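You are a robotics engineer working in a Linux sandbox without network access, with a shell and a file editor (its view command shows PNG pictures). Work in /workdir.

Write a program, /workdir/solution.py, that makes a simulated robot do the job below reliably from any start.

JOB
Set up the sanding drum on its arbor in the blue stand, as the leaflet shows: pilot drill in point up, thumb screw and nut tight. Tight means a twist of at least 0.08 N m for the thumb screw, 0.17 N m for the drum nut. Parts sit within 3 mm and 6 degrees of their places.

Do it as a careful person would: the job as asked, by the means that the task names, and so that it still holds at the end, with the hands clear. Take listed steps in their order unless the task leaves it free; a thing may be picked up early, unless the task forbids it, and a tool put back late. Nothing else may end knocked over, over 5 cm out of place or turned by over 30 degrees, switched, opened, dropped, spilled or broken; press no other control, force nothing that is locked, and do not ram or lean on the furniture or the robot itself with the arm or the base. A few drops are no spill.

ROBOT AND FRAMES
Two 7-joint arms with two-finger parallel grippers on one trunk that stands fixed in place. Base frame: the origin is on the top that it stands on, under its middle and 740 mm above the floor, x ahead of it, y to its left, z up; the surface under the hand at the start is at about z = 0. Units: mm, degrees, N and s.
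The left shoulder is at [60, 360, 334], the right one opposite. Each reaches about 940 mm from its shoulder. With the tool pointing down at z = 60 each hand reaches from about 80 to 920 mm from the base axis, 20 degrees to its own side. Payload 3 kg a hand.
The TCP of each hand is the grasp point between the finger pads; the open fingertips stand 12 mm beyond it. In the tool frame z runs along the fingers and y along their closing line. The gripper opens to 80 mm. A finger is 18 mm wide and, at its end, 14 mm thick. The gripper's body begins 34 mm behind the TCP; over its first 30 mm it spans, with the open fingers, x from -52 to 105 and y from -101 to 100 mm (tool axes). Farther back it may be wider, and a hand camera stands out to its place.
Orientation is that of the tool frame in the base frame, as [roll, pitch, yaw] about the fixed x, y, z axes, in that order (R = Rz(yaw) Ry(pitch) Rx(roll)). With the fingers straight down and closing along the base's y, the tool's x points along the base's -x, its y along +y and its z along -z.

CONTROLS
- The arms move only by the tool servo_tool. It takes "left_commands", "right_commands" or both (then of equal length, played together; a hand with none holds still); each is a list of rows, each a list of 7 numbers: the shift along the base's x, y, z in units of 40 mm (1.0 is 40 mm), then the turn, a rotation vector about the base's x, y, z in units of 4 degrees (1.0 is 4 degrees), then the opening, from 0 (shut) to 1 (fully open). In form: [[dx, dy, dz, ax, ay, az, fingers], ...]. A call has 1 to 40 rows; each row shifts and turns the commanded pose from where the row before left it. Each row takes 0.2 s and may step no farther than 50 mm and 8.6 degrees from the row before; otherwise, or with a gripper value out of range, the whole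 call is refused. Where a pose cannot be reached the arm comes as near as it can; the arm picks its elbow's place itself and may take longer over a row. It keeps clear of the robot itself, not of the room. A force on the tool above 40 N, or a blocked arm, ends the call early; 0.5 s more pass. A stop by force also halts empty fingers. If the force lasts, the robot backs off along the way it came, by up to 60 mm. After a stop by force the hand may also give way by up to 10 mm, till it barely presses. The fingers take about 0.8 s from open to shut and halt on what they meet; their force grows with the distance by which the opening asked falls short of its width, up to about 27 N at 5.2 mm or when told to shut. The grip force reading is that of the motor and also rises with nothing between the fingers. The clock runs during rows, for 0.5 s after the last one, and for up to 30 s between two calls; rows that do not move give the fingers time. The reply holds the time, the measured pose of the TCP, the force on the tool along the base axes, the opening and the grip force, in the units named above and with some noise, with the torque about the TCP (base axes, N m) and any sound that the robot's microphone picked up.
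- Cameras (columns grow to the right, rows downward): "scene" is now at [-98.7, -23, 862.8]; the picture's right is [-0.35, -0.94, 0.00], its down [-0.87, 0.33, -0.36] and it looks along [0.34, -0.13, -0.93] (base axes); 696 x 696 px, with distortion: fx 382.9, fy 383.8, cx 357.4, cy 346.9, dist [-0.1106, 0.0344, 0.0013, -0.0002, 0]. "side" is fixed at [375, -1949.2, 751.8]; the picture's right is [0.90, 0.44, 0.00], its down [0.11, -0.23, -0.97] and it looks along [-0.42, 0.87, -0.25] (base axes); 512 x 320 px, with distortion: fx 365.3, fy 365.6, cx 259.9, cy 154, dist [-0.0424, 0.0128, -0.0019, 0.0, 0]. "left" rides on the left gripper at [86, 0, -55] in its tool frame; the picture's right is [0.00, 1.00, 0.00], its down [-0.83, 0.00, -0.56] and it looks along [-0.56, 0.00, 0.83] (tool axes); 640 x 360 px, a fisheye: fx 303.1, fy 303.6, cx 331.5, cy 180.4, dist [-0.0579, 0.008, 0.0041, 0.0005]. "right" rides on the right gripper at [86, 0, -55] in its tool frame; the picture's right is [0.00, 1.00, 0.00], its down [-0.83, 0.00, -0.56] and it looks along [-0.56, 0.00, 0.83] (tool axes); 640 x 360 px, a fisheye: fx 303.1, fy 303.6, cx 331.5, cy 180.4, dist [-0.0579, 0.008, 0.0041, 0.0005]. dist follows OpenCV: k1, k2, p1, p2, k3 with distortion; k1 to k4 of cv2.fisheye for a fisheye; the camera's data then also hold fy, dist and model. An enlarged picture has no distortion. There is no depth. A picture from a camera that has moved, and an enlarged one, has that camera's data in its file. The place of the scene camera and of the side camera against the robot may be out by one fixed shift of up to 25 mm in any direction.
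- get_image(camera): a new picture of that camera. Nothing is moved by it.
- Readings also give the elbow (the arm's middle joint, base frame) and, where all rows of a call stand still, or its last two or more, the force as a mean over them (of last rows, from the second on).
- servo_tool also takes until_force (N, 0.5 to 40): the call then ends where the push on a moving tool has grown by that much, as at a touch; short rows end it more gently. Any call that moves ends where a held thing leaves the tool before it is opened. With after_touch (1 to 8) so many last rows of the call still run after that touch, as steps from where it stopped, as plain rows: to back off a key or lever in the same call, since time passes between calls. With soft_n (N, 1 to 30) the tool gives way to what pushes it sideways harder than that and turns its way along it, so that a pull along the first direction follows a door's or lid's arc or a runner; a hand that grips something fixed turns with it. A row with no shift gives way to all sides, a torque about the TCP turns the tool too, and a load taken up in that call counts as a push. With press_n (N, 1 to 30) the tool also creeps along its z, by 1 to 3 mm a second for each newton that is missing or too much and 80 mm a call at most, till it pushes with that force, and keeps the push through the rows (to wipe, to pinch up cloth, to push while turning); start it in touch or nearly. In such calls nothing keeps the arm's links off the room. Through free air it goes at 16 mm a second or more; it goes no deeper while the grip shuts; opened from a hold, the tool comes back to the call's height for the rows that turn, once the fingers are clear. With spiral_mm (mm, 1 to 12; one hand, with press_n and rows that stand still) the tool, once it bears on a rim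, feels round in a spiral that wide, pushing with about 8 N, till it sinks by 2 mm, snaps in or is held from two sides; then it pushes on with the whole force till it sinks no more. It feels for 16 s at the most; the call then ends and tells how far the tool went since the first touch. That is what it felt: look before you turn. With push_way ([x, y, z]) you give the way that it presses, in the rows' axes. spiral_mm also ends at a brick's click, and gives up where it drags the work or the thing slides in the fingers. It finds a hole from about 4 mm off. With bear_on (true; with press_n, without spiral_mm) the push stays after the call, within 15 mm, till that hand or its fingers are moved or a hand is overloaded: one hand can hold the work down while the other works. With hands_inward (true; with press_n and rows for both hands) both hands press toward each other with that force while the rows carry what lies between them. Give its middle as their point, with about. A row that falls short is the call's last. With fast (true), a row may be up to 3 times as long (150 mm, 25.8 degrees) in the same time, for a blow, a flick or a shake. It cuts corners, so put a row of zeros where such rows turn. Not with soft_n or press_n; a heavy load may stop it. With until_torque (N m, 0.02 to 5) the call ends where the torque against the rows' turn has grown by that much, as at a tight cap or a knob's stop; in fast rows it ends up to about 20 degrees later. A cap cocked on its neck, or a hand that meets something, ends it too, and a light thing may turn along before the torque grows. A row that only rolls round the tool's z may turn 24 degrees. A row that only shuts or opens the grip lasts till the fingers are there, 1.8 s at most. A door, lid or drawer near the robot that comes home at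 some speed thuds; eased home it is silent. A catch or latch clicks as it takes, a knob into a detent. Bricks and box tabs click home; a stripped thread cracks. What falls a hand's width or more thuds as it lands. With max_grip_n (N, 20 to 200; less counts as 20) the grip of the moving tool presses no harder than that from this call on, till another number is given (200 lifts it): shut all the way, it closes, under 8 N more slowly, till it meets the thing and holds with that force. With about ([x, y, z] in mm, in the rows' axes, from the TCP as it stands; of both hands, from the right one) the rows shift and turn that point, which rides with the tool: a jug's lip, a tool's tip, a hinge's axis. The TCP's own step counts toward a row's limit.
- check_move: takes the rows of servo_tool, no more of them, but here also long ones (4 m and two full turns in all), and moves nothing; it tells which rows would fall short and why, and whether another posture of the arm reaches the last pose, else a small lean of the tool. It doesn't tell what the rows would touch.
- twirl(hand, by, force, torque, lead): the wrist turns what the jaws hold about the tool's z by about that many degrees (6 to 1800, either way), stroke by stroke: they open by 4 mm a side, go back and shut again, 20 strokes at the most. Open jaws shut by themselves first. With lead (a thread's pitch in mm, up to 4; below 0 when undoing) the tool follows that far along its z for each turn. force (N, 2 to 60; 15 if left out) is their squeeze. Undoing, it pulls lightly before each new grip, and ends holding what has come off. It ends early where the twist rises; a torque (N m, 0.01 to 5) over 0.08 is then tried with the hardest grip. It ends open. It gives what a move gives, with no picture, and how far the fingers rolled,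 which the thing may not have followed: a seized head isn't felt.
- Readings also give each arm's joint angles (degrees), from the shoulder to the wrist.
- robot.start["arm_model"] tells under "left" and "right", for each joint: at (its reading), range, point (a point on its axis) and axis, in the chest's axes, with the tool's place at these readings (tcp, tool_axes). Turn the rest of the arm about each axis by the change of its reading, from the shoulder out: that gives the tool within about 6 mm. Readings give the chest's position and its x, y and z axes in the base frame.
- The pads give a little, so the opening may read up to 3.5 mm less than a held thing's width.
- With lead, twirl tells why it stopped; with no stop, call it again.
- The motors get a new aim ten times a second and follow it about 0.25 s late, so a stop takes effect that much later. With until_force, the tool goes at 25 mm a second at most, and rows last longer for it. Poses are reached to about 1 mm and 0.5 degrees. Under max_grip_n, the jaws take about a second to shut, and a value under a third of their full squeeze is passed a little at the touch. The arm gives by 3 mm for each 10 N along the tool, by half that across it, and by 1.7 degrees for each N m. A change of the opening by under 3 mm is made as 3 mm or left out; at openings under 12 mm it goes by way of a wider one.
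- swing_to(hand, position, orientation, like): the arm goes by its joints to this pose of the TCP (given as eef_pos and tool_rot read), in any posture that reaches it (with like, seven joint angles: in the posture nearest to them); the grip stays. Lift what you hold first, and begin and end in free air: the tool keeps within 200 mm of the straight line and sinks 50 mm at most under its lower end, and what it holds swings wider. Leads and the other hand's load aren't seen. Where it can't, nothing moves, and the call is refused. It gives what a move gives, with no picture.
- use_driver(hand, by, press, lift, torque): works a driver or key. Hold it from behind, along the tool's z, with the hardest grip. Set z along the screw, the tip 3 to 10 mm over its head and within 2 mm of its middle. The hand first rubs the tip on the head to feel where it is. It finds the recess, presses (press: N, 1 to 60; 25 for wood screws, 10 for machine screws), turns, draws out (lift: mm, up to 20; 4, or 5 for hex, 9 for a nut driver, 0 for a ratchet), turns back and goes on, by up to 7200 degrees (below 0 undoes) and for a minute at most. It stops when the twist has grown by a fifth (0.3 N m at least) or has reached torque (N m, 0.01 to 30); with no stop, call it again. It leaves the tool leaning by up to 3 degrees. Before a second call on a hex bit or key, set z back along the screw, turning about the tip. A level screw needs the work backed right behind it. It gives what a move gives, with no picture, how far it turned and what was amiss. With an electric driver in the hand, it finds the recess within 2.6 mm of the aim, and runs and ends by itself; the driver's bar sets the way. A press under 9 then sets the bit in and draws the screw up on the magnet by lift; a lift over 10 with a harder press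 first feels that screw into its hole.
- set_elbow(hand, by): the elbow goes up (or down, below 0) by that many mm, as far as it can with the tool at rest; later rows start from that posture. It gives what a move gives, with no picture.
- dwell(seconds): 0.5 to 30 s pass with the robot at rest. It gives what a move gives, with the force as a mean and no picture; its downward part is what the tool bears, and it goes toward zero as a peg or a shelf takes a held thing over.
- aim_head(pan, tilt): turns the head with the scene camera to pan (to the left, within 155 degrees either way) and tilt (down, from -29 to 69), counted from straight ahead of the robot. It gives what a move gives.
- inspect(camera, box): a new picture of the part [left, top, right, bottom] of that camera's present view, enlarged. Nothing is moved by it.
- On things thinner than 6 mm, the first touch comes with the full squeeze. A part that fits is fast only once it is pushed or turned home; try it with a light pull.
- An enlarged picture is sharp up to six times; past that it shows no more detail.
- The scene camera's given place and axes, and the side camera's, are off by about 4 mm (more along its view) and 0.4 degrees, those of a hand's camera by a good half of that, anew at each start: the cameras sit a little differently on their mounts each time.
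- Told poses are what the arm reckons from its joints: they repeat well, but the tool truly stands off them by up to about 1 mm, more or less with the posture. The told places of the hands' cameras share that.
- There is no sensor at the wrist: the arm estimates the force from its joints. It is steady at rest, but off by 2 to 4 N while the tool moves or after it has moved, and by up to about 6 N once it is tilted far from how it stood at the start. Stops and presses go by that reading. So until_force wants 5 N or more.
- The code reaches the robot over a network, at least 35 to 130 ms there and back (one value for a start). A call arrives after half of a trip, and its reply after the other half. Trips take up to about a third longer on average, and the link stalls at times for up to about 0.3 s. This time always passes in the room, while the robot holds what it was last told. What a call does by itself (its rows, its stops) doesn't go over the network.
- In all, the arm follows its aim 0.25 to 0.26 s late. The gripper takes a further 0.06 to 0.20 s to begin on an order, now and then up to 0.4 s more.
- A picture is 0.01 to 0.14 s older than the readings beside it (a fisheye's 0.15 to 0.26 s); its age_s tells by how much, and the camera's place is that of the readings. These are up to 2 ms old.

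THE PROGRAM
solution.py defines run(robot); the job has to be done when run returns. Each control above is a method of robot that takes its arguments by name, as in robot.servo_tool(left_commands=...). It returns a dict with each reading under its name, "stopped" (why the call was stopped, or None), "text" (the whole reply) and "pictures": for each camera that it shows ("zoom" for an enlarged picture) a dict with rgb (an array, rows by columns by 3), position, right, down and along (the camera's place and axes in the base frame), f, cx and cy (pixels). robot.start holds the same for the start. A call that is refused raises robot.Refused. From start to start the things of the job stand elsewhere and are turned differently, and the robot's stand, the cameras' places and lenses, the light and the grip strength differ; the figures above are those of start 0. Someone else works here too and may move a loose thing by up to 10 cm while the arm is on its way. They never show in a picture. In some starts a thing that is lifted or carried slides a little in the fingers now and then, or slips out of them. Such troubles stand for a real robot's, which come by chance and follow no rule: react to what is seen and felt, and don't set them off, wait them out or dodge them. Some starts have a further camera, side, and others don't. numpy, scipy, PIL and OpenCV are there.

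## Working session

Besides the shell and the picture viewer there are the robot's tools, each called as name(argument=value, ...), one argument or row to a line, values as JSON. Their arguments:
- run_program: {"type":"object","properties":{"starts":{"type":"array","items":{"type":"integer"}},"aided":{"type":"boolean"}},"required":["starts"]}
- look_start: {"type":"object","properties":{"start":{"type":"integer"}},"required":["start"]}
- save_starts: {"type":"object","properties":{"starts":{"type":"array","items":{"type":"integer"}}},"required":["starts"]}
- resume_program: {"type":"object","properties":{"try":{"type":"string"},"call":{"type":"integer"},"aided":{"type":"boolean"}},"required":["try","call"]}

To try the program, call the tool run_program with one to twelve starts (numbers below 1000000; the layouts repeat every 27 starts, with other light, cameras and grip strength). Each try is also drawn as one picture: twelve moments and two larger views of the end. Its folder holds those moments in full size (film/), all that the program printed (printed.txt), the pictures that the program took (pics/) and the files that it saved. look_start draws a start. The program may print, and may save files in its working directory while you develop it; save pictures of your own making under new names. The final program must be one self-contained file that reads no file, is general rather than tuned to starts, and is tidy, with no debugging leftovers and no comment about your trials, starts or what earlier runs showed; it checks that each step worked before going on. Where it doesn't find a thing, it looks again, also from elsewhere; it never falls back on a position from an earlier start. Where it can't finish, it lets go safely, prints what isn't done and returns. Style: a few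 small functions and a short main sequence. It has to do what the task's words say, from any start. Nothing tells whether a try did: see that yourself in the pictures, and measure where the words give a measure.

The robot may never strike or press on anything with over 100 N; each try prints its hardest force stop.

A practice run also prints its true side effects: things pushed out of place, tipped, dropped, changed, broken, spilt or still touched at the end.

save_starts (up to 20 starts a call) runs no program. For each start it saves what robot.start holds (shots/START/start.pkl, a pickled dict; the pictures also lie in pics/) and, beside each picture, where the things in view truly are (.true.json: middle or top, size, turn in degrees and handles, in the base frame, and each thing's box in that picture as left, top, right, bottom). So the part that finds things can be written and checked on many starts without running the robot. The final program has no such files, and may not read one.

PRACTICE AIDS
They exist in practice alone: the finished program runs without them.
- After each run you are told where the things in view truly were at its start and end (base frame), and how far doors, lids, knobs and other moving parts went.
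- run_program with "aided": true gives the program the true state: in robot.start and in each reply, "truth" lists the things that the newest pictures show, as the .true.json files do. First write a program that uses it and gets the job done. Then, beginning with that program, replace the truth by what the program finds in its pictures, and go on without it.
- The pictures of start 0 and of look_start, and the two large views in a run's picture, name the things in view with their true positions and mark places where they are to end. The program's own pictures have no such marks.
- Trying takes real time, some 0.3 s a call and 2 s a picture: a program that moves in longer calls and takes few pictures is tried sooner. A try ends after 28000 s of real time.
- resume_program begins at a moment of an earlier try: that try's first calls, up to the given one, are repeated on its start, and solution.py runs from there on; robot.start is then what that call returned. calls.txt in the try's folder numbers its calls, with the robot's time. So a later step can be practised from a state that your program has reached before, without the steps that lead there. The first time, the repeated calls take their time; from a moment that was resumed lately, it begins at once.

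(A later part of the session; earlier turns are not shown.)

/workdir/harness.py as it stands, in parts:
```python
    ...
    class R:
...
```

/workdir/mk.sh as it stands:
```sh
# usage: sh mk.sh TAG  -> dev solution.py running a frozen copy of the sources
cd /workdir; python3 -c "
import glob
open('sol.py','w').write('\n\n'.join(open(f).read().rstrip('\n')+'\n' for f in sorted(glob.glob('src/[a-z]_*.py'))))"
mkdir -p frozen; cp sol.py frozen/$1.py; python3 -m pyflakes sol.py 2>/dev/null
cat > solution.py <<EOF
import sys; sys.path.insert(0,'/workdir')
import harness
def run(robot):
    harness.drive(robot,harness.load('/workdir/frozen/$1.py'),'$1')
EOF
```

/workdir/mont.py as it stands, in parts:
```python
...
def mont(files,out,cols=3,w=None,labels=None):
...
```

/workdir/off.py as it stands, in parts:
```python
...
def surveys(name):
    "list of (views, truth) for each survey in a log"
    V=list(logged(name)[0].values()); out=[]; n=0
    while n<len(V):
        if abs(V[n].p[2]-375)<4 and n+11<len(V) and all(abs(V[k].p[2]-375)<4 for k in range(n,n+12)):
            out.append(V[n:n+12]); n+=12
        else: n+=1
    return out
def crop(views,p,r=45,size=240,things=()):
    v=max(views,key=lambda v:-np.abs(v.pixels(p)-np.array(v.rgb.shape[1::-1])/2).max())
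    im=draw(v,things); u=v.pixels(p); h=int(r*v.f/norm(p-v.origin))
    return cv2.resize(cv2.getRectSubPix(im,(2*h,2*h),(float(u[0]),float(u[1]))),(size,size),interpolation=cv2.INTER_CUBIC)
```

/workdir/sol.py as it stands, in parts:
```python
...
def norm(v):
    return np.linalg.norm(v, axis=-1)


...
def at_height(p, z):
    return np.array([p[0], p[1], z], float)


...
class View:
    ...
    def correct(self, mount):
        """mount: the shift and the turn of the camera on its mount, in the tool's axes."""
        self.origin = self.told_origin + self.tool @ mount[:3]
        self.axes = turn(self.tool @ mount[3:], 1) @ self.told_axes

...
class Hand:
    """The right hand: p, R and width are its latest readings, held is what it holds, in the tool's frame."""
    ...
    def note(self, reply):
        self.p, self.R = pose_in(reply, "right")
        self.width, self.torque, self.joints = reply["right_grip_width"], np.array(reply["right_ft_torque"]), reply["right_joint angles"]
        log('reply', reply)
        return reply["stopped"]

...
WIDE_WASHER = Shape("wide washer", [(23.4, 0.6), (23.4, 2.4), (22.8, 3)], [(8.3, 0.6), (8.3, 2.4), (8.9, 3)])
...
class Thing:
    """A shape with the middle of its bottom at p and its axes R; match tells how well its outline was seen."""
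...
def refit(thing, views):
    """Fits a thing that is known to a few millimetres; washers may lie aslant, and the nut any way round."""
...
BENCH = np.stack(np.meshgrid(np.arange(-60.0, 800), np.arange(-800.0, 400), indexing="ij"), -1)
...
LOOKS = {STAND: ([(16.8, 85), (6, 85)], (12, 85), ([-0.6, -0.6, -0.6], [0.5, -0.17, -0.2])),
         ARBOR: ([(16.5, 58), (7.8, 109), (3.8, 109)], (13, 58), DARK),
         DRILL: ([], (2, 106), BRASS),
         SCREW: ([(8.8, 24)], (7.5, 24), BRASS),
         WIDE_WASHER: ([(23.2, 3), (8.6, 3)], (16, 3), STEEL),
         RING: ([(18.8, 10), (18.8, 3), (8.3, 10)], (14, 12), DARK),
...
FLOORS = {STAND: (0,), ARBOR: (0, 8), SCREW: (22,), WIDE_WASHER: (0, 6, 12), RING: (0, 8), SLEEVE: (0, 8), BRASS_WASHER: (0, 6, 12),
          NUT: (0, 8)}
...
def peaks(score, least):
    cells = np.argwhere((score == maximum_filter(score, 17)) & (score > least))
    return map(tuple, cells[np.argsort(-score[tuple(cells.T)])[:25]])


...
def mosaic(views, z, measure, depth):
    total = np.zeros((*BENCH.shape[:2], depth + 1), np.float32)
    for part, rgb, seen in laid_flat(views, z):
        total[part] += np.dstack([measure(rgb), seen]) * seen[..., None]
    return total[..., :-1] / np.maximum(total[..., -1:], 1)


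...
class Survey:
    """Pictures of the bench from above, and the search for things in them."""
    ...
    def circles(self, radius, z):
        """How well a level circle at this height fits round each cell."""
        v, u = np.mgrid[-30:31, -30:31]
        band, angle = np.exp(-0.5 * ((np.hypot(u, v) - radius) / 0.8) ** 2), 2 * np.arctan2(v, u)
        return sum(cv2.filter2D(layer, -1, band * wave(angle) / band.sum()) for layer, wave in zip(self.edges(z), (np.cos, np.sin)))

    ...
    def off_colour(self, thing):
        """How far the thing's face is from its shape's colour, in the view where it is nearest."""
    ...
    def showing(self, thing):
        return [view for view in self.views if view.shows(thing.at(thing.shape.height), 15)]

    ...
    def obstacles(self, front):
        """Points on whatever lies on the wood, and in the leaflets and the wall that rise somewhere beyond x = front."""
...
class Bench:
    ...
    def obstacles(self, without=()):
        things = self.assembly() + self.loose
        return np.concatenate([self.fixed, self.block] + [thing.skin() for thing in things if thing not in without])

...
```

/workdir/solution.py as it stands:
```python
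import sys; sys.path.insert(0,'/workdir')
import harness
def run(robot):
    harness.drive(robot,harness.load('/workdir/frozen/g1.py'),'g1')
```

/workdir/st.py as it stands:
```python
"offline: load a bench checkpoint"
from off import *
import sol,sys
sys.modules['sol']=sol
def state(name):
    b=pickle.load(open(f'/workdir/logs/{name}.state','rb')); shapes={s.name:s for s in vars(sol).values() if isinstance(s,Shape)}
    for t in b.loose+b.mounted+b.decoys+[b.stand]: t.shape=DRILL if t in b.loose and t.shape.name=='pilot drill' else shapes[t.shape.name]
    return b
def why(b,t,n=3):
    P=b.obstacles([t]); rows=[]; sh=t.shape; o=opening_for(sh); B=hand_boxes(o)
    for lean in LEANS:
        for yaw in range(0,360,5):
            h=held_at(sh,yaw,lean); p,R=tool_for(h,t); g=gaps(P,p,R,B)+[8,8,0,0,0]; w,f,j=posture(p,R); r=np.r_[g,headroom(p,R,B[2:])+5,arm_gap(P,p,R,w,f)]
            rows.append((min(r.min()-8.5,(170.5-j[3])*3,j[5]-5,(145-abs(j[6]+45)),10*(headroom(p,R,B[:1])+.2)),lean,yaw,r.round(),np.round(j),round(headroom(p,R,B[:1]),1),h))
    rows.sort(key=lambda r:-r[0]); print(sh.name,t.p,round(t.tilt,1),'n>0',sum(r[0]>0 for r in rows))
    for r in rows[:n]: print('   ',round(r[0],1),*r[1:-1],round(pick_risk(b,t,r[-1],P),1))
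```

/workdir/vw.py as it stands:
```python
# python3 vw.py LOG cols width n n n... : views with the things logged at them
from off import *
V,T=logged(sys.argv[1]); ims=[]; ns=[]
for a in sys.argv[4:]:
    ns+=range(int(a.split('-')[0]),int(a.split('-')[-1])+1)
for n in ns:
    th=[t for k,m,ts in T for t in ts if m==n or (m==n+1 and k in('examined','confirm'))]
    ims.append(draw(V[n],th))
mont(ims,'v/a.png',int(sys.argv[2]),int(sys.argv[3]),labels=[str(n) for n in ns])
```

View /workdir/v/a.png

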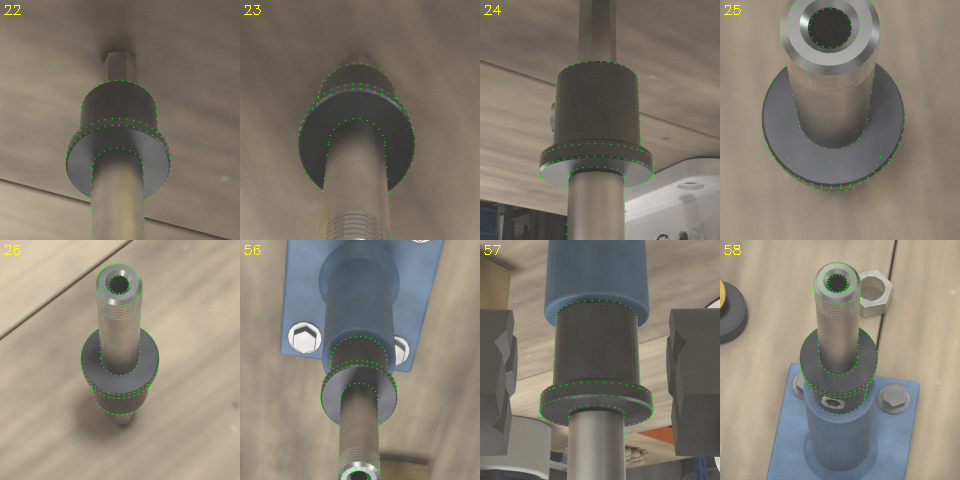

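```bash
cd /workdir && cat >> st.py <<'EOF'

def states(name):
    import glob
    return sorted((f[14:-6] for f in glob.glob(f'/workdir/logs/{name}_c*.state')),key=lambda s:int(s.split('_c')[-1]))
EOF
cat > /tmp/t.py <<'EOF'
from st import *
ims=[]
for name,p in (('g1_16',[423,194,10]),('g1_1',[380,202,9]),('g1_8',[412,-252,8])):
    b=state(states(name)[1]); S=surveys(name); p=np.array(p,float)
    for V in S[:2]:
        for v in V: v.correct(b.hand.mount)
        ims.append(crop(V,p))
        if name!='g1_8':
            s=Survey(V)
            sc=np.array([np.mean([s.circles(r,f+z) for r,z in LOOKS[WIDE_WASHER][0]],0) for f in FLOORS[WIDE_WASHER]]); fl=sc.argmax(0); sc=sc.max(0)
            for k,c in enumerate(peaks(sc,.15)):
                t=Thing(WIDE_WASHER,at_height(BENCH[c],6*fl[c]))
                if norm(t.p-p)<15: r=refit(t,s.showing(t)); print(name,k,t.p,round(sc[c],2),'off',round(s.off_colour(t),2),'->',r.p,round(r.tilt),round(r.match,2),round(s.off_colour(r),2),len(s.showing(t)))
mont(ims,'v/a.png',6,160)
EOF
python3 /tmp/t.py
```

```text
g1_16 8 [425. 200.   0.] 0.43 off 0.0 -> [423.68 197.07  10.01] 20 0.69 0.0 2
g1_16 12 [426. 201.   0.] 0.39 off 0.0 -> [424.37 197.8    8.93] 20 0.67 0.0 2
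g1_1 7 [380. 204.   6.] 0.44 off 0.0 -> [379.61 201.8    6.19] 18 0.73 0.0 2
g1_1 12 [380. 202.   0.] 0.38 off 0.0 -> [379.76 201.37   5.29] 18 0.71 0.0 2
```

View /workdir/v/a.png

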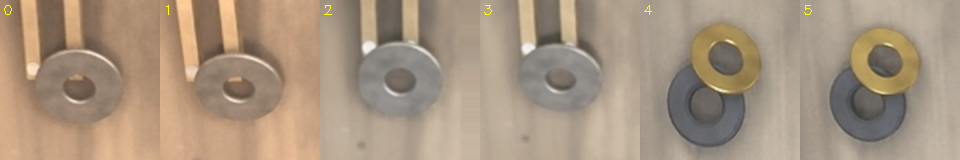

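```bash
cd /workdir && head -30 logs/g1_8.txt | grep "found\|plan" | sed 's/  */ /g' | cut -c1-130; grep -n "STEP" logs/g1_8.txt | tail -3; awk '/STEP mount rubber ring 73/{f=1} f' logs/g1_8.txt | grep -v "found <[sn]\|last look\|short\|stopped\|place risks" | head -60 | sed 's/  */ /g; s/ F \[.*//' | cut -d' ' -f1,3- | cut -c1-140
```

```text
47s c39 v17 found <washer [ 407.8 -260.9 6.7] t12.3 m0.92 err[-0.3 -0.2 -1.9] T(t31 y-75)>
47s c39 v17 found <sleeve [ 403.6 -353.9 -0.3] t0.1 m0.91 err[-0.4 0.1 -0.3] T(t0 y84)>
47s c39 v17 found <washer [499.9 157.6 -4.9] t1.2 m0.90 err[ 0.9 0.6 -5.4] T(t0 y71)>
47s c39 v17 found <screw [305. 59.1 22. ] t0.2 m0.88 err[-0. -0.9 0. ] T(t0 y90)>
47s c39 v17 found <ring [182.6 -84. -1.1] t1.5 m0.82 err[-0.4 -1.2 -1.1] T(t0 y-107)>
47s c39 v17 found <nut [463.8 -88.1 -0.2] t0.7 m0.80 err[-0.3 -0.2 -0.7] T(t0 y15)>
47s c39 v17 found <ring [ 332.7 -197. -2.6] t2.0 m0.79 err[-0.2 -0.2 -2.6] T(t0 y-164)>
47s c39 v17 found <arbor [624.2 168.5 -3.5] t0.4 m0.58 err[-0.2 0.5 -3.5] T(t0 y149)>
47s c39 v17 found <ring [ 418.2 -241.7 -0.1] t13.3 m0.48 err[ 0.3 0.2 -0.2] T(t0 y-155)>
84s c43 v19 found <drill [305.1 110.3 4. ] t0.2 m0.72 err[0.3 0.3 0. ] T(t0 y90)>
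84s c43 v19 plan brass washer 1.15 0.00
84s c43 v19 plan sanding sleeve 1.14 0.00
84s c43 v19 plan wide washer inf None
84s c43 v19 plan wide washer inf None
84s c43 v19 plan rubber ring 3.99 10.00
84s c43 v19 plan drum nut 8.66 20.00
84s c43 v19 plan rubber ring 4.95 10.00
84s c43 v19 plan rubber ring 2.62 10.00
134s c51 v22 plan sanding arbor 4.61 0.00
92:522s c240 v53 STEP mount rubber ring 61.50
107:582s c280 v61 STEP mount rubber ring 73.50
157:899s c423 v117 STEP mount rubber ring 85.50
582s v61 STEP mount rubber ring 73.50
591s v63 examined <ring [ 333.5 -196.9 -0. ] t0.7 m0.63 err[ 0.4 0.1 -0. ] T(t0 y-164)>
591s v63 plan rubber ring 4.73 10.00
610s v64 gripped 33.90 [ 2.08 0. 15.68]
610s v65 in hand <ring [ 333.6 -196.9 0. ] t0.0 m0.34 err[-0.4 0.1 0. ] T(t0 y-163)> change 0.15 [-1.21 -0.05 1.06] 0.26 0.21 0.26 w 33.90 T
618s v66 in hand <ring [308. -37.1 207.4] t5.0 m0.28 err[-4.7 5.5 -3.6] T(t0 y-163)> change 1.81 [-6.49 -0.6 5.04] 4.88 0.20 0.28 w 33.90 TR
618s v67 holder <spindle [354.9 -83.6 55. ] t0.0 m0.34 err[-0.1 1.4 0. ] T(t0 y-90)> [-0.25 0.68 0. ]
634s v67 slid 15.89
651s v67 twisted None 14.79
651s v67 PRINT Trying again: the rubber ring does not go into its place
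659s v69 confirm <ring [355.1 -83.8 115.9] t0.5 m0.34 err[ 0.1 0.2 -1.1] T(t0 y-106)> [ -0.02 0.43 -12.64]
675s v81 found <washer [ 408.1 -260.1 6.7] t20.0 m0.97 err[-0.1 0.4 -1.9] T(t31 y-75)>
675s v81 found <ring [ 418.5 -241.7 0.1] t12.9 m0.45 err[ 0.3 0.4 -0.1] T(t0 y-155)>
675s v81 found <ring [ -24.6 -108.1 15.6] t50.1 m0.57 y180 err[-384.2 -24.1 -103.5] T(t0 y-106)>
711s v83 examined <ring [ -40.9 -119.7 18.9] t60.2 m0.40 y-180 err[-401.1 -35.8 -101.1] T(t0 y-106)>
711s v83 rescue rubber ring inf None None None
711s v83 PRINT Trying again: the rubber ring cannot be gripped
740s v95 found <washer [ 408.4 -259.8 5.6] t27.0 m0.96 err[ 0.1 0.6 -3. ] T(t31 y-75)>
740s v95 found <ring [ -23.4 -137.5 13.4] t45.2 m0.65 y-179 err[-382.7 -53.6 -105.4] T(t0 y-106)>
740s v95 found <ring [ 418.8 -241.1 -1. ] t9.7 m0.51 err[ 0.4 0.7 -1.1] T(t0 y-155)>
775s v97 examined <ring [ -21.1 -134.8 14.3] t63.6 m0.09 y179 err[-381.5 -50.7 -106. ] T(t0 y-106)>
775s v97 PRINT Trying again: the rubber ring is not where it was seen
795s v109 found <washer [ 408.2 -259.8 6.1] t28.5 m0.96 err[-0.1 0.6 -2.6] T(t31 y-75)>
795s v109 found <ring [ 418.1 -241.4 0.1] t13.5 m0.48 err[ 0.3 0.4 -0. ] T(t0 y-155)>
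795s v109 found <ring [334. 20.8 27.4] t92.3 m0.38 y1 err[-15. 104.9 -95.8] T(t0 y-106)>
836s v111 examined <ring [ 419.2 -241. 0.1] t1.4 m0.32 err[0.4 0.1 0.1] T(t0 y-155)>
836s v111 plan rubber ring 2.06 0.00
852s v112 gripped 33.90 [ 0.37 0. 14.3 ]
852s v113 in hand <ring [ 418.9 -243.7 -9.3] t9.7 m0.22 err[-0.6 -3.6 -9.4] T(t0 y-155)> change 12.19 [ 3.67 -0.65 9.39] 9.68 0.10 0.22 w 33
862s v114 in hand <ring [378.2 -44. 215.3] t5.8 m0.26 err[ 0.8 0.5 -4.7] T(t10 y-156)> change 8.88 [-4.76 0.53 -5.25] 5.77 0.10 0.26 w 33.90
862s v115 holder <spindle [356.5 -83.6 55. ] t0.0 m0.04 err[1.5 1.4 0. ] T(t0 y-90)> [1.32 0.6 0. ]
872s v115 slid 24.87
888s v115 twisted None -2.14
899s v117 confirm <ring [355.1 -85.3 140.2] t0.5 m0.35 err[ 0.1 0.7 -0.8] T(t0 y-155)> [-0.07 -1.09 11.66]
899s v117 STEP mount rubber ring 85.50
912s v119 examined <ring [340. 39.7 20.4] t105.2 m0.31 y-180 err[ -20.8 124.7 -104.2] T(t0 y-106)>
912s v119 PRINT Trying again: the rubber ring is not where it was seen
945s v131 found <washer [ 572.8 -225. 20.1] t24.0 m0.62 err[170.8 42.4 4.4] T(t90 y-31)>
945s v131 found <ring [ -39.8 -198.4 33. ] t129.9 m0.68 y0 err[-390.2 -113.4 -93.8] T(t0 y-106)>
981s v133 examined <ring [ -31.8 -193.9 16.8] t63.1 m0.38 y-180 err[-392.1 -108.9 -103.4] T(t0 y-106)>
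981s v133 rescue rubber ring inf None None None
981s v133 PRINT Trying again: the rubber ring cannot be gripped
1009s v145 found <ring [ -20.5 -175.3 15.8] t45.4 m0.69 y-179 err[-379.7 -90.4 -103. ] T(t0 y-106)>
1009s v145 found <washer [ 568.5 -224.7 24.5] t20.1 m0.66 err[166.5 42.8 8.9] T(t90 y-31)>
1047s v147 examined <ring [ -16.9 -176.6 17.6] t64.1 m0.09 y-179 err[-377.3 -91.7 -102.8] T(t0 y-106)>
1047s v147 PRINT Trying again: the rubber ring is not where it was seen
1068s v159 found <washer [ 566.5 -224.2 28.2] t21.8 m0.69 err[164.6 43.3 12.6] T(t90 y-31)>
1068s v159 found <ring [280.8 309.4 -3. ] t10.1 m0.47 err[ -75.2 394.7 -120.1] T(t0 y-106)>
1095s v161 examined <ring [281.3 308.9 4.2] t3.9 m0.21 err[ -74.1 394. -112.8] T(t0 y-106)>
1095s v161 PRINT Trying again: the rubber ring is not where it was seen
1119s v173 found <washer [ 568. -223.6 31.7] t21.8 m0.79 err[166.2 43.9 16.1] T(t90 y-31)>
1119s v173 found <ring [ 710.8 -307.3 18.5] t47.5 m0.51 y-2 err[ 360.2 -222.5 -100.4] T(t0 y-106)>
1184s v186 found <washer [ 575.8 -231.1 43.3] t21.5 m0.64 err[174.1 36.4 27.7] T(t90 y-31)>
1184s v186 found <ring [538.8 -56. 17.5] t69.0 m0.71 y0 err[ 189.4 29.1 -103.3] T(t0 y-106)>
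1227s v188 examined <ring [533.3 -43.8 20.9] t63.8 m0.33 y0 err[183.6 41.2 -99.5] T(t0 y-106)>
1227s v188 PRINT Trying again: the rubber ring is not where it was seen
1256s v200 found <ring [535.6 -73.9 20.9] t66.2 m0.78 y-1 err[186.1 11. -99.6] T(t0 y-106)>
1256s v200 found <washer [ 578.5 -232.3 41.4] t23.8 m0.75 err[176.8 35.2 25.8] T(t90 y-31)>
1298s v202 examined <ring [533.2 -60.2 20.8] t63.8 m0.34 y0 err[183.6 24.8 -99.5] T(t0 y-106)>
1298s v202 PRINT Trying again: the rubber ring is not where it was seen
```

```bash
cd /workdir && python3 vw.py g1_8 5 230 63-69 113 114 117
```

```text
(no output)
```

View /workdir/v/a.png

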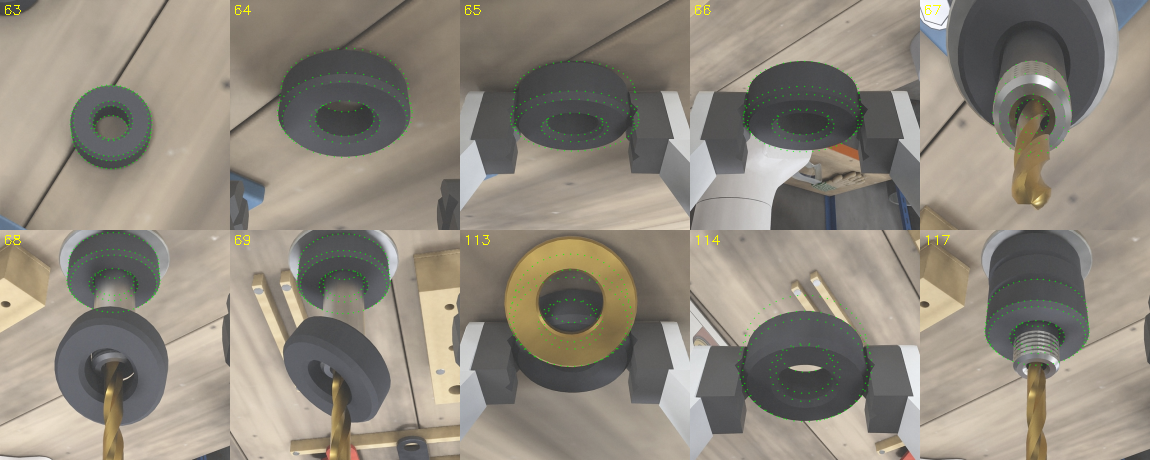

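```bash
cd /workdir && awk '/STEP mount thumb/{f=1} /STEP mount wide/{f=0} f' logs/g1_14.txt | grep -v "found <[wnr]\|found <sl\|last look\|short\|place risks" | awk '!/stroke/ || (++n%9==1)' | head -48 | sed 's/  */ /g; s/ F \[.*//; s/stopped stopped in row [0-9]* (right hand): //' | cut -d' ' -f1,3- | cut -c1-135
```

```text
224s v37 STEP mount thumb screw 42
234s v39 examined <screw [254.8 59.5 22. ] t0.9 m0.75 err[-0.1 -0.4 0. ] T(t0 y90)>
234s v39 plan thumb screw 5.89 0.00
251s v40 gripped 16.70 [-0.14 0. 26.6 ]
251s v41 in hand <screw [254.2 60.2 22. ] t0.9 m0.61 err[-0.6 -0.7 -0. ] T(t0 y90)> change 0.78 [ 0.05 -0.27 -0.76] 1.00 0.49 0.50 w 16
261s v42 in hand <screw [ 304. -114.2 96.1] t90.0 m0.61 y-90 err[-0.1 0.8 0.2] T(t89 y-1)> change 0.55 [ 0.04 0.1 -0.58] 0.29 0.56 0.56
261s v43 holder <hole [304.7 -85.2 96.6] t90.0 m0.56 y-90 err[-0.3 -0.2 -0.4] T(t0 y-91)> [-0.46 0. -0.43]
270s v43 slid 0.42
277s v43 stroke 0 30 -40 twist 0.01 16.70 [-0.46 -2.52 -0.27]
352s v43 stroke 9 30 -40 twist -0.01 16.70 [-0.55 -1.62 -0.14]
427s v43 stroke 18 30 -40 twist 0.10 16.70 [-0.14 -1.62 -0.4 ]
502s v43 stroke 27 30 -40 twist 0.09 16.70 [-0.08 -1.42 -0.35]
578s v43 stroke 36 30 -40 twist 0.06 16.70 [-0.52 -1.62 -0.82]
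654s v43 stroke 45 30 -40 twist 0.10 16.70 [-0.22 -1.42 -0.94]
729s v43 stroke 54 30 -40 twist 0.11 16.70 [-0.37 -1.52 -0.62]
804s v43 stroke 63 30 -40 twist 0.12 16.70 [-0.3 -1.22 -0.41]
856s v43 PRINT Trying again: the thumb screw does not get tight
879s v43 laid down <screw [ 471.1 -376.7 2.7] t66.0 m0.00 y150 err[ 156.6 -270.2 -89.4] T(t90 y-1)> 11.10
896s v55 found <screw [ 460.3 -356. 13. ] t68.3 m0.31 y5 err[ 166.4 -253.9 -79.5] T(t90 y-1)>
938s v57 examined <screw [ 503.5 -363.6 27.8] t120.7 m0.28 y-173 err[ 188.3 -264. -75.3] T(t90 y-1)>
938s v57 PRINT Trying again: the thumb screw is not where it was seen
965s v69 found <screw [ 502.7 -332. 21.1] t105.5 m0.37 y-173 err[ 186.2 -232.4 -79.1] T(t90 y-1)>
1003s v71 examined <screw [ 513.8 -314.1 15. ] t64.9 m0.50 y-172 err[ 198.1 -214.6 -76.9] T(t90 y-1)>
1003s v71 rescue thumb screw 12.69 54.86 0.00 [-18.81 0. 16.24]
1024s v72 the force on the tool changed by as much as [ 492.3 -317.5 48.4]
1025s v72 the force on the tool changed by as much as [ 491.5 -317.4 43.6]
1025s v72 PRINT Trying again: something is in the fingers' way at the thumb screw
1049s v84 found <screw [ 522.5 -309.5 12.4] t61.7 m0.56 y-163 err[ 207.4 -211.6 -78.9] T(t90 y-1)>
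1092s v86 examined <screw [ 522.7 -312.3 14.7] t64.9 m0.43 y-171 err[ 206.9 -213.1 -77.2] T(t90 y-1)>
1092s v86 rescue thumb screw 18.08 44.87 -0.00 [-16.19 0. 19.34]
1116s v87 the force on the tool changed by as much as [ 501.6 -315.3 50. ]
1118s v87 the force on the tool changed by as much as [ 501.4 -315.2 48.2]
1118s v87 PRINT Trying again: something is in the fingers' way at the thumb screw
1141s v99 found <screw [ 528.3 -310.3 16.8] t64.5 m0.61 y-168 err[ 212.7 -211.5 -75. ] T(t90 y-1)>
1182s v101 examined <screw [ 527.8 -312.2 25.2] t75.1 m0.28 y-169 err[ 211.4 -213.4 -68.7] T(t90 y-1)>
1182s v101 PRINT Trying again: the thumb screw is not where it was seen
1206s v113 found <screw [261.6 60.1 36.2] t69.4 m0.40 y-180 err[-54.7 161.1 -56.5] T(t90 y-1)>
1243s v115 examined <screw [256.2 47.5 58.1] t174.0 m0.17 y130 err[-49.6 149.5 -50.8] T(t90 y-1)>
1243s v115 PRINT Trying again: the thumb screw is not where it was seen
1270s v127 found <screw [253.9 77.3 11. ] t72.6 m0.40 y179 err[-62.6 178.6 -82.5] T(t90 y-1)>
1307s v129 examined <screw [260.4 59.6 1.7] t68.3 m0.16 y178 err[-55.7 161. -90.9] T(t90 y-1)>
1307s v129 PRINT Trying again: the thumb screw is not where it was seen
1338s v141 found <screw [253.9 188. 33.5] t62.8 m0.50 y-80 err[-49.1 278.5 -58. ] T(t90 y-1)>
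1379s v143 examined <screw [256.9 179.3 47.1] t73.1 m0.25 y0 err[-36.6 280.4 -46.4] T(t90 y-1)>
1379s v143 PRINT Trying again: the thumb screw is not where it was seen
1406s v155 PRINT Trying again: no thumb screw was found
1448s v157 confirm <screw [305.4 -89.4 97.4] t90.0 m0.67 y-90 err[ 0.3 -0.4 0.4] T(t90 y-1)> [-0.41 0.24 1.19]
1448s v157 plan thumb screw 2.14 0.00
```

```bash
cd /workdir && for f in logs/c[23]_*.txt logs/g1_*.txt; do echo -n "$(basename $f .txt) "; awk '/STEP mount thumb/{f=1} /STEP mount wide/{f=0} f&&/stroke/{for(i=1;i<=NF;i++) if($i=="twist") a[++n]=$(i+1)} END{printf "n=%d: ",n; for(i=(n>12?n-11:1);i<=n;i++) printf "%s ",a[i]; print ""}' $f; done; grep -h stroke logs/g1_14.txt | awk '{printf "%s ",$9}' | cut -c1-700; echo; head -c 1500 runs/046_start14/calls.txt | tail -c 600; ls runs/046_start14
```

```text
c2_0 n=20: 0.02 0.01 -0.08 0.01 0.03 0.02 0.02 0.01 0.05 0.11 0.12 0.14 
c2_13 n=16: -0.02 0.06 0.06 0.07 0.00 -0.06 0.03 0.07 0.02 0.22 0.10 0.12 
c2_7 n=0: 
c3_10 n=12: 0.01 -0.00 -0.03 0.02 0.23 -0.07 0.10 -0.13 0.19 0.01 0.08 0.21 
c3_13 n=17: -0.18 0.19 0.04 0.02 -0.14 0.08 0.03 -0.06 0.06 0.09 0.12 0.23 
c3_3 n=16: -0.04 0.03 0.05 -0.04 -0.09 0.03 0.05 0.06 0.04 0.01 0.10 0.29 
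c3_4 n=29: 0.02 0.09 0.05 -0.01 0.08 0.04 0.10 0.04 0.06 0.12 0.16 0.12 
c3_6 n=14: -0.00 0.03 0.09 -0.09 0.18 -0.00 -0.05 -0.04 -0.00 0.19 0.21 0.29 
c3_7 n=0: 
g1_1 n=13: -0.01 0.01 -0.02 0.01 -0.00 0.01 0.01 -0.01 -0.00 0.11 0.17 0.20 
g1_11 n=0: 
g1_12 n=17: 0.01 0.01 -0.01 0.01 0.08 0.01 0.01 0.02 0.01 0.11 0.22 0.13 
g1_14 n=72: 0.08 0.08 0.07 0.12 0.05 0.09 0.07 0.04 0.05 0.03 0.32 0.18 
g1_15 n=19: -0.04 -0.05 0.05 0.00 0.07 0.01 -0.01 0.03 0.10 0.09 0.12 0.12 
g1_16 n=18: 0.21 0.18 -0.06 -0.00 0.02 0.08 0.01 -0.00 0.13 0.12 0.09 0.17 
g1_2 n=21: 0.01 -0.00 -0.00 0.00 0.01 0.02 -0.03 0.02 0.12 0.11 0.15 0.21 
g1_5 n=22: 0.01 0.02 0.01 0.01 -0.00 0.16 0.11 -0.10 0.15 0.17 0.12 0.11 
g1_8 n=17: 0.03 -0.08 0.02 0.02 0.01 -0.06 0.10 0.02 0.07 0.03 0.17 0.17 
g1_9 n=20: 0.02 0.00 0.01 0.02 -0.01 -0.16 0.00 -0.01 0.03 0.17 0.21 0.31 
0.01 -0.00 0.01 0.02 0.01 0.01 0.02 -0.00 0.03 -0.01 0.02 0.01 0.01 0.02 0.08 0.10 0.08 0.12 0.10 0.07 0.05 0.08 0.11 0.04 0.08 0.13 0.09 0.09 0.03 0.06 0.10 0.06 0.08 0.11 0.07 0.10 0.06 0.06 0.05 0.15 0.07 0.08 0.10 0.10 0.08 0.10 0.05 0.05 0.05 0.06 0.05 0.05 0.07 0.08 0.11 0.07 0.05 0.05 0.11 0.03 0.08 0.08 0.07 0.12 0.05 0.09 0.07 0.04 0.05 0.03 0.32 0.18 0.02 0.11 0.01 0.10 0.03 0.08 0.08 0.08 0.08 0.00 0.24 

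8 122.6 s servo_tool
49 122.7 s inspect
50 127.8 s servo_tool
51 129.2 s servo_tool
52 129.3 s inspect
53 130.7 s servo_tool
54 131.9 s servo_tool
55 133.1 s servo_tool
56 134.3 s servo_tool
57 137.3 s servo_tool
58 138.8 s servo_tool
59 138.8 s inspect
60 141.1 s servo_tool
61 143.8 s servo_tool
62 145.6 s swing_to
63 147.9 s servo_tool
64 148.0 s inspect
65 148.3 s inspect
66 149.6 s servo_tool
67 150.8 s servo_tool
68 152.0 s servo_tool
69 153.2 s servo_tool
70 154.4 s servo_tool
71 155.9 s servo_tool
72 157.6 s servo_tool
73 160.2 s servo_tool
74 162.0 s servo_tool
75 164.0 s servo_tool
76calls.txt
film
film.png
pics
printed.txt
solution.py
```

```bash
cd /workdir && cat > /tmp/t.py <<'EOF'
from st import *
import sol
ims=[]
for name in ('g1_14','g1_8'):
    b=state(states(name)[1]); S=surveys(name)
    for V in (S[0],S[2]):
        for v in V: v.correct(b.hand.mount)
        s=Survey(V); im=mosaic(V,0,lambda rgb:rgb,3).astype(np.uint8)[...,::-1].copy(); low,tall=s.obstacles(b.stand.p[0]+110)
        for p in tall: cv2.circle(im,(int(p[1]+800),int(p[0]+60)),2,(0,0,255),-1)
        ims.append(np.ascontiguousarray(im[::-1,::-1]))
mont(ims,'v/a.png',2,560)
EOF
python3 /tmp/t.py
```

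```text
(no output)
```

View /workdir/v/a.png

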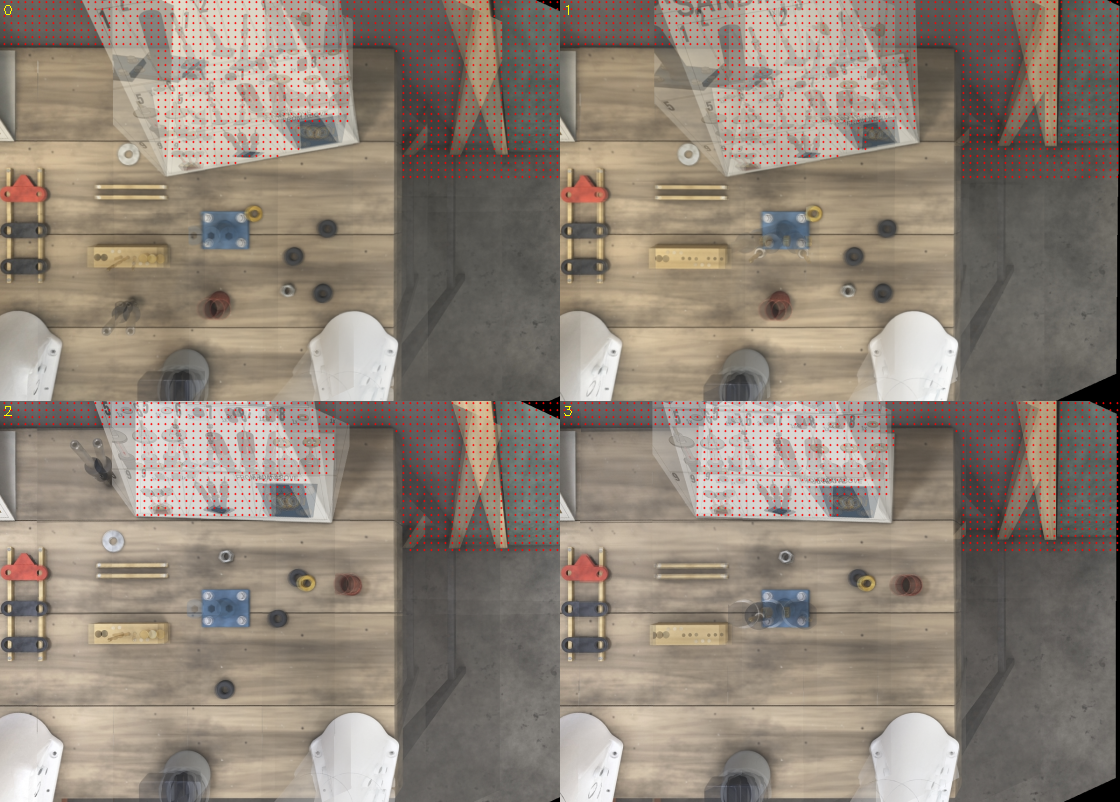

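```bash
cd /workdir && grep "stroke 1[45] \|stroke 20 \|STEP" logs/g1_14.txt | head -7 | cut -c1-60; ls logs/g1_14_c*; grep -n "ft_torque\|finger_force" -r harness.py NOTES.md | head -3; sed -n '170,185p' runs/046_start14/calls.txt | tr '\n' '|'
```

```text
9s c5 v-1 STEP clear_the_stand
84s c43 v19 STEP mount sanding arbor 0
173s c81 v29 STEP mount pilot drill 34
224s c113 v37 STEP mount thumb screw 42
393s c186 v43 stroke 14 30 -40 twist 0.08 16.30 [-0.49 -2.32
402s c189 v43 stroke 15 30 -40 twist 0.10 16.70 [-0.35 -1.42
444s c204 v43 stroke 20 30 -40 twist 0.05 16.70 [-0.35 -1.62
logs/g1_14_c113.state
logs/g1_14_c43.state
logs/g1_14_c5.state
logs/g1_14_c617.state
logs/g1_14_c661.state
logs/g1_14_c703.state
logs/g1_14_c748.state
logs/g1_14_c787.state
logs/g1_14_c81.state
logs/g1_14_c830.state
logs/g1_14_c914.state
harness.py:49:        if a[0] in('stopped','short','slid'): a=a+('F',np.array(S['reply']['right_wrist_force']),'M',np.array(S['reply']['right_ft_torque']))
170 350.4 s servo_tool|171 351.9 s servo_tool|172 354.7 s servo_tool|173 358.7 s servo_tool|174 360.1 s servo_tool|175 362.9 s servo_tool|176 366.9 s servo_tool|177 368.3 s servo_tool|178 371.2 s servo_tool|179 375.2 s servo_tool|180 376.6 s servo_tool|181 379.4 s servo_tool|182 383.6 s servo_tool|183 385.0 s servo_tool|184 387.8 s servo_tool|185 392.0 s servo_tool|
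```

```bash
cd /workdir && cat > /tmp/x1.py <<'EOF'
def main(robot):
    hand=Hand(robot); o=open('/workdir/logs/tw.txt','w',buffering=1)
    def sv(rows,**k):
        r=robot.servo_tool(right_commands=rows,**k); hand.note(r); return r
    def roll(a,g): return [0,0,0,*(hand.R[:,2]*a/4),g]
    def tz(r): return round(float(np.array(r['right_ft_torque'])@hand.R[:,2]),2)
    def show(tag,r): o.write(f"{tag} t{r['t']:.1f} w{r['right_grip_width']} f{r['right_finger_force']} M{tz(r)} q7 {r['right_joint angles'][6]} {str(r['stopped'])[:70]}\n")
    op=26/80
    show('start',robot.dwell(seconds=.5))
    def back(a): 
        n=int(abs(a)/7)+1; show('back',sv([roll(0,op)]*2+[roll(a/n,op)]*n+[roll(0,op)]*2))
    back(-70)
    for g in (40,200):
        show('grip%d'%g,sv([roll(0,0)]*4,max_grip_n=g))
        for k in range(3): show(' turn',sv([roll(4,0)]*4))
        show(' dwell',robot.dwell(seconds=2))
        show(' open',sv([roll(0,op)]*3))
        show(' emptyturn',sv([roll(4,op)]*4))
        back(-64)
    for T,F in ((.09,60),(.12,60),(.16,60),(.25,60)):
        q=hand.joints[6]; r=robot.twirl(hand='right',by=60,force=F,torque=T,lead=1); hand.note(r); show('twirl%.2f'%T,r); o.write(r['text'][:260].replace('\n',' ')+'\n')
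        back(q-hand.joints[6])
EOF
cat dev.sh; sh dev.sh tw /tmp/x1.py
```

```text
# usage: sh dev.sh TAG FILE : run FILE's statements in sol's namespace (robot, L, save())
sh /workdir/mk.sh $1; cp $2 /workdir/frozen/$1_dev.py
cat > /workdir/solution.py <<EOT
import sys; sys.path.insert(0,'/workdir')
import harness, numpy as np
def run(robot):
    sol=harness.load('/workdir/frozen/$1.py')
    def main(r):
        g=vars(sol); g.update(robot=r, L=harness.layout(robot), harness=harness, sol=sol)
        exec(open('/workdir/frozen/$1_dev.py').read(),g)
    harness.drive(robot,sol,'$1',main)
EOT
```

resume_program(
  try="046_start14",
  call=204,
)

```text
start 14: the program ran to its end; ended at 444 s after 0 calls; force stops 0; side effects: none; picture: runs/047_start14/film.png
truly, at the start (base frame, mm): sanding arbor middle [154.0, 114.0, 55.0], turned -36.0 degrees; pilot drill middle [255.0, 110.0, 59.0], turned 90.0 degrees; wide washer middle [466.0, 123.0, 2.0], turned 87.0 degrees; rubber ring middle [172.0, -294.0, 6.0], turned -23.0 degrees; rubber ring middle [250.0, -232.0, 6.0], turned 26.0 degrees; rubber ring middle [308.0, -303.0, 6.0], turned -135.0 degrees; sanding sleeve middle [153.0, -72.0, 18.0], turned 130.0 degrees; brass washer middle [340.0, -147.0, 6.0], turned 81.0 degrees; thumb screw middle [255.0, 60.0, 34.0], turned 90.0 degrees; drum nut middle [178.0, -220.0, 6.0], turned 134.0 degrees; leaflet middle [549.0, -148.0, 133.0], turned -80.0 degrees; spur plate middle [392.0, 340.0, 14.0], turned -90.0 degrees; inner plate middle [305.0, 340.0, 14.0], turned -90.0 degrees; lock collar middle [415.0, 467.0, 6.0], turned 90.0 degrees
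truly, at the end (base frame, mm): sanding arbor middle [305.0, -85.0, 110.0], turned -90.0 degrees; pilot drill middle [305.0, -85.0, 144.0], turned 93.0 degrees; wide washer middle [466.0, 123.0, 2.0], turned 87.0 degrees; rubber ring middle [172.0, -294.0, 6.0], turned -23.0 degrees; rubber ring middle [250.0, -232.0, 6.0], turned 26.0 degrees; rubber ring middle [308.0, -303.0, 6.0], turned -135.0 degrees; sanding sleeve middle [153.0, -72.0, 18.0], turned 130.0 degrees; brass washer middle [340.0, -147.0, 6.0], turned 81.0 degrees; thumb screw middle [305.0, -101.0, 97.0], turned 0.0 degrees; drum nut middle [178.0, -220.0, 6.0], turned 134.0 degrees; leaflet middle [549.0, -148.0, 133.0], turned -80.0 degrees; pin link middle [215.0, 810.0, 29.0], turned -90.0 degrees; chain roller middle [200.0, 671.0, 13.0], turned 90.0 degrees; bush link middle [305.0, 810.0, 17.0], turned -90.0 degrees; chain roller middle [200.0, 607.0, 13.0], turned 90.0 degrees
/workdir/logs/tw_x304
```

```bash
cd /workdir && echo "main(robot)" >> /tmp/x1.py && sh dev.sh tw /tmp/x1.py
```

```text
(no output)
```

resume_program(
  try="046_start14",
  call=204,
)

```text
start 14: the program ran to its end; ended at 533 s after 28 calls; force stops 0; side effects: none; picture: runs/048_start14/film.png
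truly, at the start (base frame, mm): sanding arbor middle [154.0, 114.0, 55.0], turned -36.0 degrees; pilot drill middle [255.0, 110.0, 59.0], turned 90.0 degrees; wide washer middle [466.0, 123.0, 2.0], turned 87.0 degrees; rubber ring middle [172.0, -294.0, 6.0], turned -23.0 degrees; rubber ring middle [250.0, -232.0, 6.0], turned 26.0 degrees; rubber ring middle [308.0, -303.0, 6.0], turned -135.0 degrees; sanding sleeve middle [153.0, -72.0, 18.0], turned 130.0 degrees; brass washer middle [340.0, -147.0, 6.0], turned 81.0 degrees; thumb screw middle [255.0, 60.0, 34.0], turned 90.0 degrees; drum nut middle [178.0, -220.0, 6.0], turned 134.0 degrees; leaflet middle [549.0, -148.0, 133.0], turned -80.0 degrees; spur plate middle [392.0, 340.0, 14.0], turned -90.0 degrees; inner plate middle [305.0, 340.0, 14.0], turned -90.0 degrees; lock collar middle [415.0, 467.0, 6.0], turned 90.0 degrees
truly, at the end (base frame, mm): sanding arbor middle [305.0, -85.0, 110.0], turned -89.0 degrees; pilot drill middle [305.0, -85.0, 144.0], turned -170.0 degrees; wide washer middle [466.0, 123.0, 2.0], turned 87.0 degrees; rubber ring middle [172.0, -294.0, 6.0], turned -23.0 degrees; rubber ring middle [250.0, -232.0, 6.0], turned 26.0 degrees; sanding sleeve middle [153.0, -72.0, 18.0], turned 130.0 degrees; thumb screw middle [305.0, -101.0, 97.0], turned 1.0 degrees; drum nut middle [178.0, -220.0, 6.0], turned 134.0 degrees; leaflet middle [549.0, -148.0, 133.0], turned -80.0 degrees; pin link middle [215.0, 810.0, 29.0], turned -90.0 degrees; chain roller middle [200.0, 671.0, 13.0], turned 90.0 degrees; bush link middle [305.0, 810.0, 17.0], turned -90.0 degrees; chain roller middle [200.0, 607.0, 13.0], turned 90.0 degrees
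/workdir/logs/tw_x304b
```

```bash
cd /workdir && cut -c1-200 logs/tw.txt
```

```text
start t446.2 w26.5 f0.0 M0.05 q7 33.4 None
back t449.8 w26.5 f0.1 M-0.07 q7 -36.6 None
grip40 t451.4 w16.7 f42.7 M-0.07 q7 -36.6 None
 turn t452.8 w16.7 f41.7 M-0.05 q7 -20.8 None
 turn t454.2 w16.7 f41.7 M-0.09 q7 -4.8 None
 turn t455.6 w16.7 f42.3 M-0.11 q7 10.8 None
 dwell t458.2 w16.7 f42.3 M-0.09 q7 10.8 None
 open t459.6 w25.8 f0.1 M0.1 q7 11.3 None
 emptyturn t461.0 w25.8 f0.0 M0.04 q7 27.1 None
back t464.4 w25.8 f0.1 M0.03 q7 -36.6 None
grip200 t466.0 w16.7 f42.2 M0.03 q7 -36.6 None
 turn t467.4 w16.7 f42.1 M-0.03 q7 -21.0 None
 turn t468.8 w16.7 f41.8 M-0.09 q7 -4.8 None
 turn t470.2 w16.7 f42.3 M-0.15 q7 11.1 None
 dwell t472.8 w16.7 f41.4 M-0.1 q7 11.1 None
 open t474.2 w25.8 f0.1 M0.0 q7 11.1 None
 emptyturn t475.6 w25.8 f0.1 M0.05 q7 27.1 None
back t479.0 w25.8 f0.1 M0.18 q7 -36.7 None
twirl0.09 t491.5 w26.9 f0.1 M0.08 q7 -30.0 the twist at the wrist rose to the torque asked for
t: 491.5 left_eef_pos: [131.1, 799.8, 400.0] left_tool_rot: [-179.8, 0.1, -100.1] left_wrist_force: [0.8, -1.0, -0.8] left_mean force: [1.02, -1.02, -0.76] left_ft_torque: [0.21, 0.4, 0.1] left_grip_w
back t493.1 w26.9 f0.0 M0.09 q7 -36.8 None
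twirl0.12 t505.4 w26.9 f0.2 M0.11 q7 -26.7 the twist at the wrist rose to the torque asked for
t: 505.4 left_eef_pos: [131.1, 799.8, 400.0] left_tool_rot: [-179.8, 0.1, -100.1] left_wrist_force: [1.0, -1.3, -0.7] left_mean force: [0.99, -1.11, -0.7] left_ft_torque: [0.24, 0.42, 0.12] left_grip_
back t507.2 w26.9 f0.2 M0.1 q7 -36.8 None
twirl0.16 t519.9 w26.9 f0.0 M0.17 q7 -24.9 the twist at the wrist rose to the torque asked for
t: 519.9 left_eef_pos: [131.1, 799.8, 400.0] left_tool_rot: [-179.8, 0.1, -100.1] left_wrist_force: [1.0, -1.0, -0.7] left_mean force: [0.95, -1.02, -0.63] left_ft_torque: [0.19, 0.43, 0.11] left_grip
back t521.7 w26.9 f0.0 M0.15 q7 -36.8 None
twirl0.25 t529.3 w26.9 f0.1 M0.05 q7 22.9 None
t: 529.3 left_eef_pos: [130.9, 800.0, 399.8] left_tool_rot: [-179.8, 0.1, -100.1] left_wrist_force: [1.6, -0.2, 0.1] left_mean force: [1.42, -0.21, -0.13] left_ft_torque: [0.06, 0.31, 0.15] left_grip_
back t532.5 w26.9 f0.1 M-0.01 q7 -36.8 None
```

```bash
cd /workdir && for f in logs/c[23]_*.txt logs/g1_*.txt; do echo -n "$(basename $f .txt) "; grep "plan thumb" $f | head -1 | awk '{printf "lean %s ",$NF}'; awk '/STEP mount thumb/{f=1} /STEP mount wide/{f=0} f&&/stroke/{for(i=1;i<=NF;i++) if($i=="twist") a[++n]=$(i+1); r=$6" "$7} END{printf "%s: ",r; for(i=1;i<=n&&i<30;i++) printf "%d ",a[i]*100; print ""}' $f; done | grep -v " : $"; echo; for f in logs/c[23]_*.txt logs/g1_*.txt; do echo -n "$(basename $f .txt) "; grep "plan drum nut" $f | tail -1 | awk '{printf "lean %s ",$NF}'; awk '/STEP mount drum nut/{f=1} f&&/stroke/{for(i=1;i<=NF;i++) if($i=="twist") {a[++n]=$(i+1); w=$(i+2)}} END{printf "n%d w%s: ",n,w; for(i=(n>9?n-8:1);i<=n;i++) printf "%d ",a[i]*100; print ""}' $f; done | grep -v "n0"
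```

```text
c2_0 lean 0.00 30 -30: 10 2 3 2 3 3 1 2 2 1 -8 1 3 2 2 1 5 11 12 14 
c2_13 lean 20.00 40 -40: 1 5 -9 -3 -2 6 6 7 0 -6 3 7 2 22 10 12 
c3_10 lean 0.00 30 -70: 1 0 -3 2 23 -7 10 -13 19 1 8 21 
c3_13 lean 20.00 50 -30: 6 17 -2 5 -3 -18 19 4 2 -14 8 3 -6 6 9 12 23 
c3_3 lean 10.00 40 -30: 4 0 -3 -1 -4 3 5 -4 -9 3 5 6 4 1 10 28 
c3_4 lean 10.00 30 -30: 1 2 3 -3 1 2 3 3 -1 -1 -2 2 1 1 2 1 -3 2 9 5 -1 8 4 10 4 6 12 16 12 
c3_6 lean 10.00 60 -30: 4 -6 0 3 9 -9 18 0 -5 -4 0 19 21 28 
g1_1 lean 0.00 40 -60: 2 -1 1 -2 1 0 1 1 -1 0 11 17 20 
g1_12 lean 0.00 40 -30: 0 0 -2 1 -1 1 1 -1 1 8 1 1 2 1 11 22 13 
g1_14 lean 0.00 40 -30: 1 0 1 2 1 1 2 0 3 -1 2 1 1 2 8 10 8 12 10 7 5 8 11 4 8 13 9 9 3 
g1_15 lean 10.00 30 -40: 1 1 2 3 1 2 2 -4 -5 5 0 7 1 -1 3 10 9 12 12 
g1_16 lean 0.00 40 -40: 7 -9 2 -2 3 13 21 18 -6 0 2 8 1 0 13 12 9 17 
g1_2 lean 0.00 30 -30: 1 -5 1 1 0 6 1 2 1 1 0 0 0 1 2 -3 2 12 11 15 21 
g1_5 lean 0.00 40 -30: 1 0 -1 1 6 1 1 0 1 0 1 2 1 1 0 16 11 -10 15 17 12 11 
g1_8 lean 10.00 30 -50: 2 0 1 0 2 3 -8 2 2 1 -6 10 2 7 3 17 17 
g1_9 lean 10.00 30 -30: -3 -6 3 -2 -1 0 1 4 2 0 1 2 -1 -16 0 -1 3 17 21 31 

c2_0 lean 0.00 n14 w26.60: -1 -5 0 5 1 17 -1 7 21 
c3_10 lean 0.00 n13 w25.90: 8 8 4 4 3 3 2 3 55 
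c3_13 lean 10.00 n25 w24.80: 3 7 3 -2 12 16 13 40 33 
c3_3 lean 20.00 n14 w26.80: 1 7 -2 3 16 5 11 -2 13 
c3_6 lean 10.00 n21 w26.50: 11 -2 2 1 6 -3 37 12 37 
g1_1 lean 0.00 n12 w26.50: -7 -6 6 5 0 5 -5 4 9 
g1_12 lean 10.00 n13 w26.00: 24 1 8 8 -5 6 8 -3 -6 
g1_14 lean 40.00 n11 w26.50: 1 10 3 8 8 8 8 0 24 
g1_15 lean 0.00 n12 w27.00: 5 1 1 -1 -2 11 4 -38 12 
g1_2 lean 0.00 n12 w25.90: 20 -6 0 -17 9 10 9 17 28 
g1_5 lean 10.00 n11 w26.50: 3 1 7 7 -2 7 13 12 14 
g1_9 lean 10.00 n13 w26.20: -1 8 -21 16 -2 -23 -5 8 2 
```

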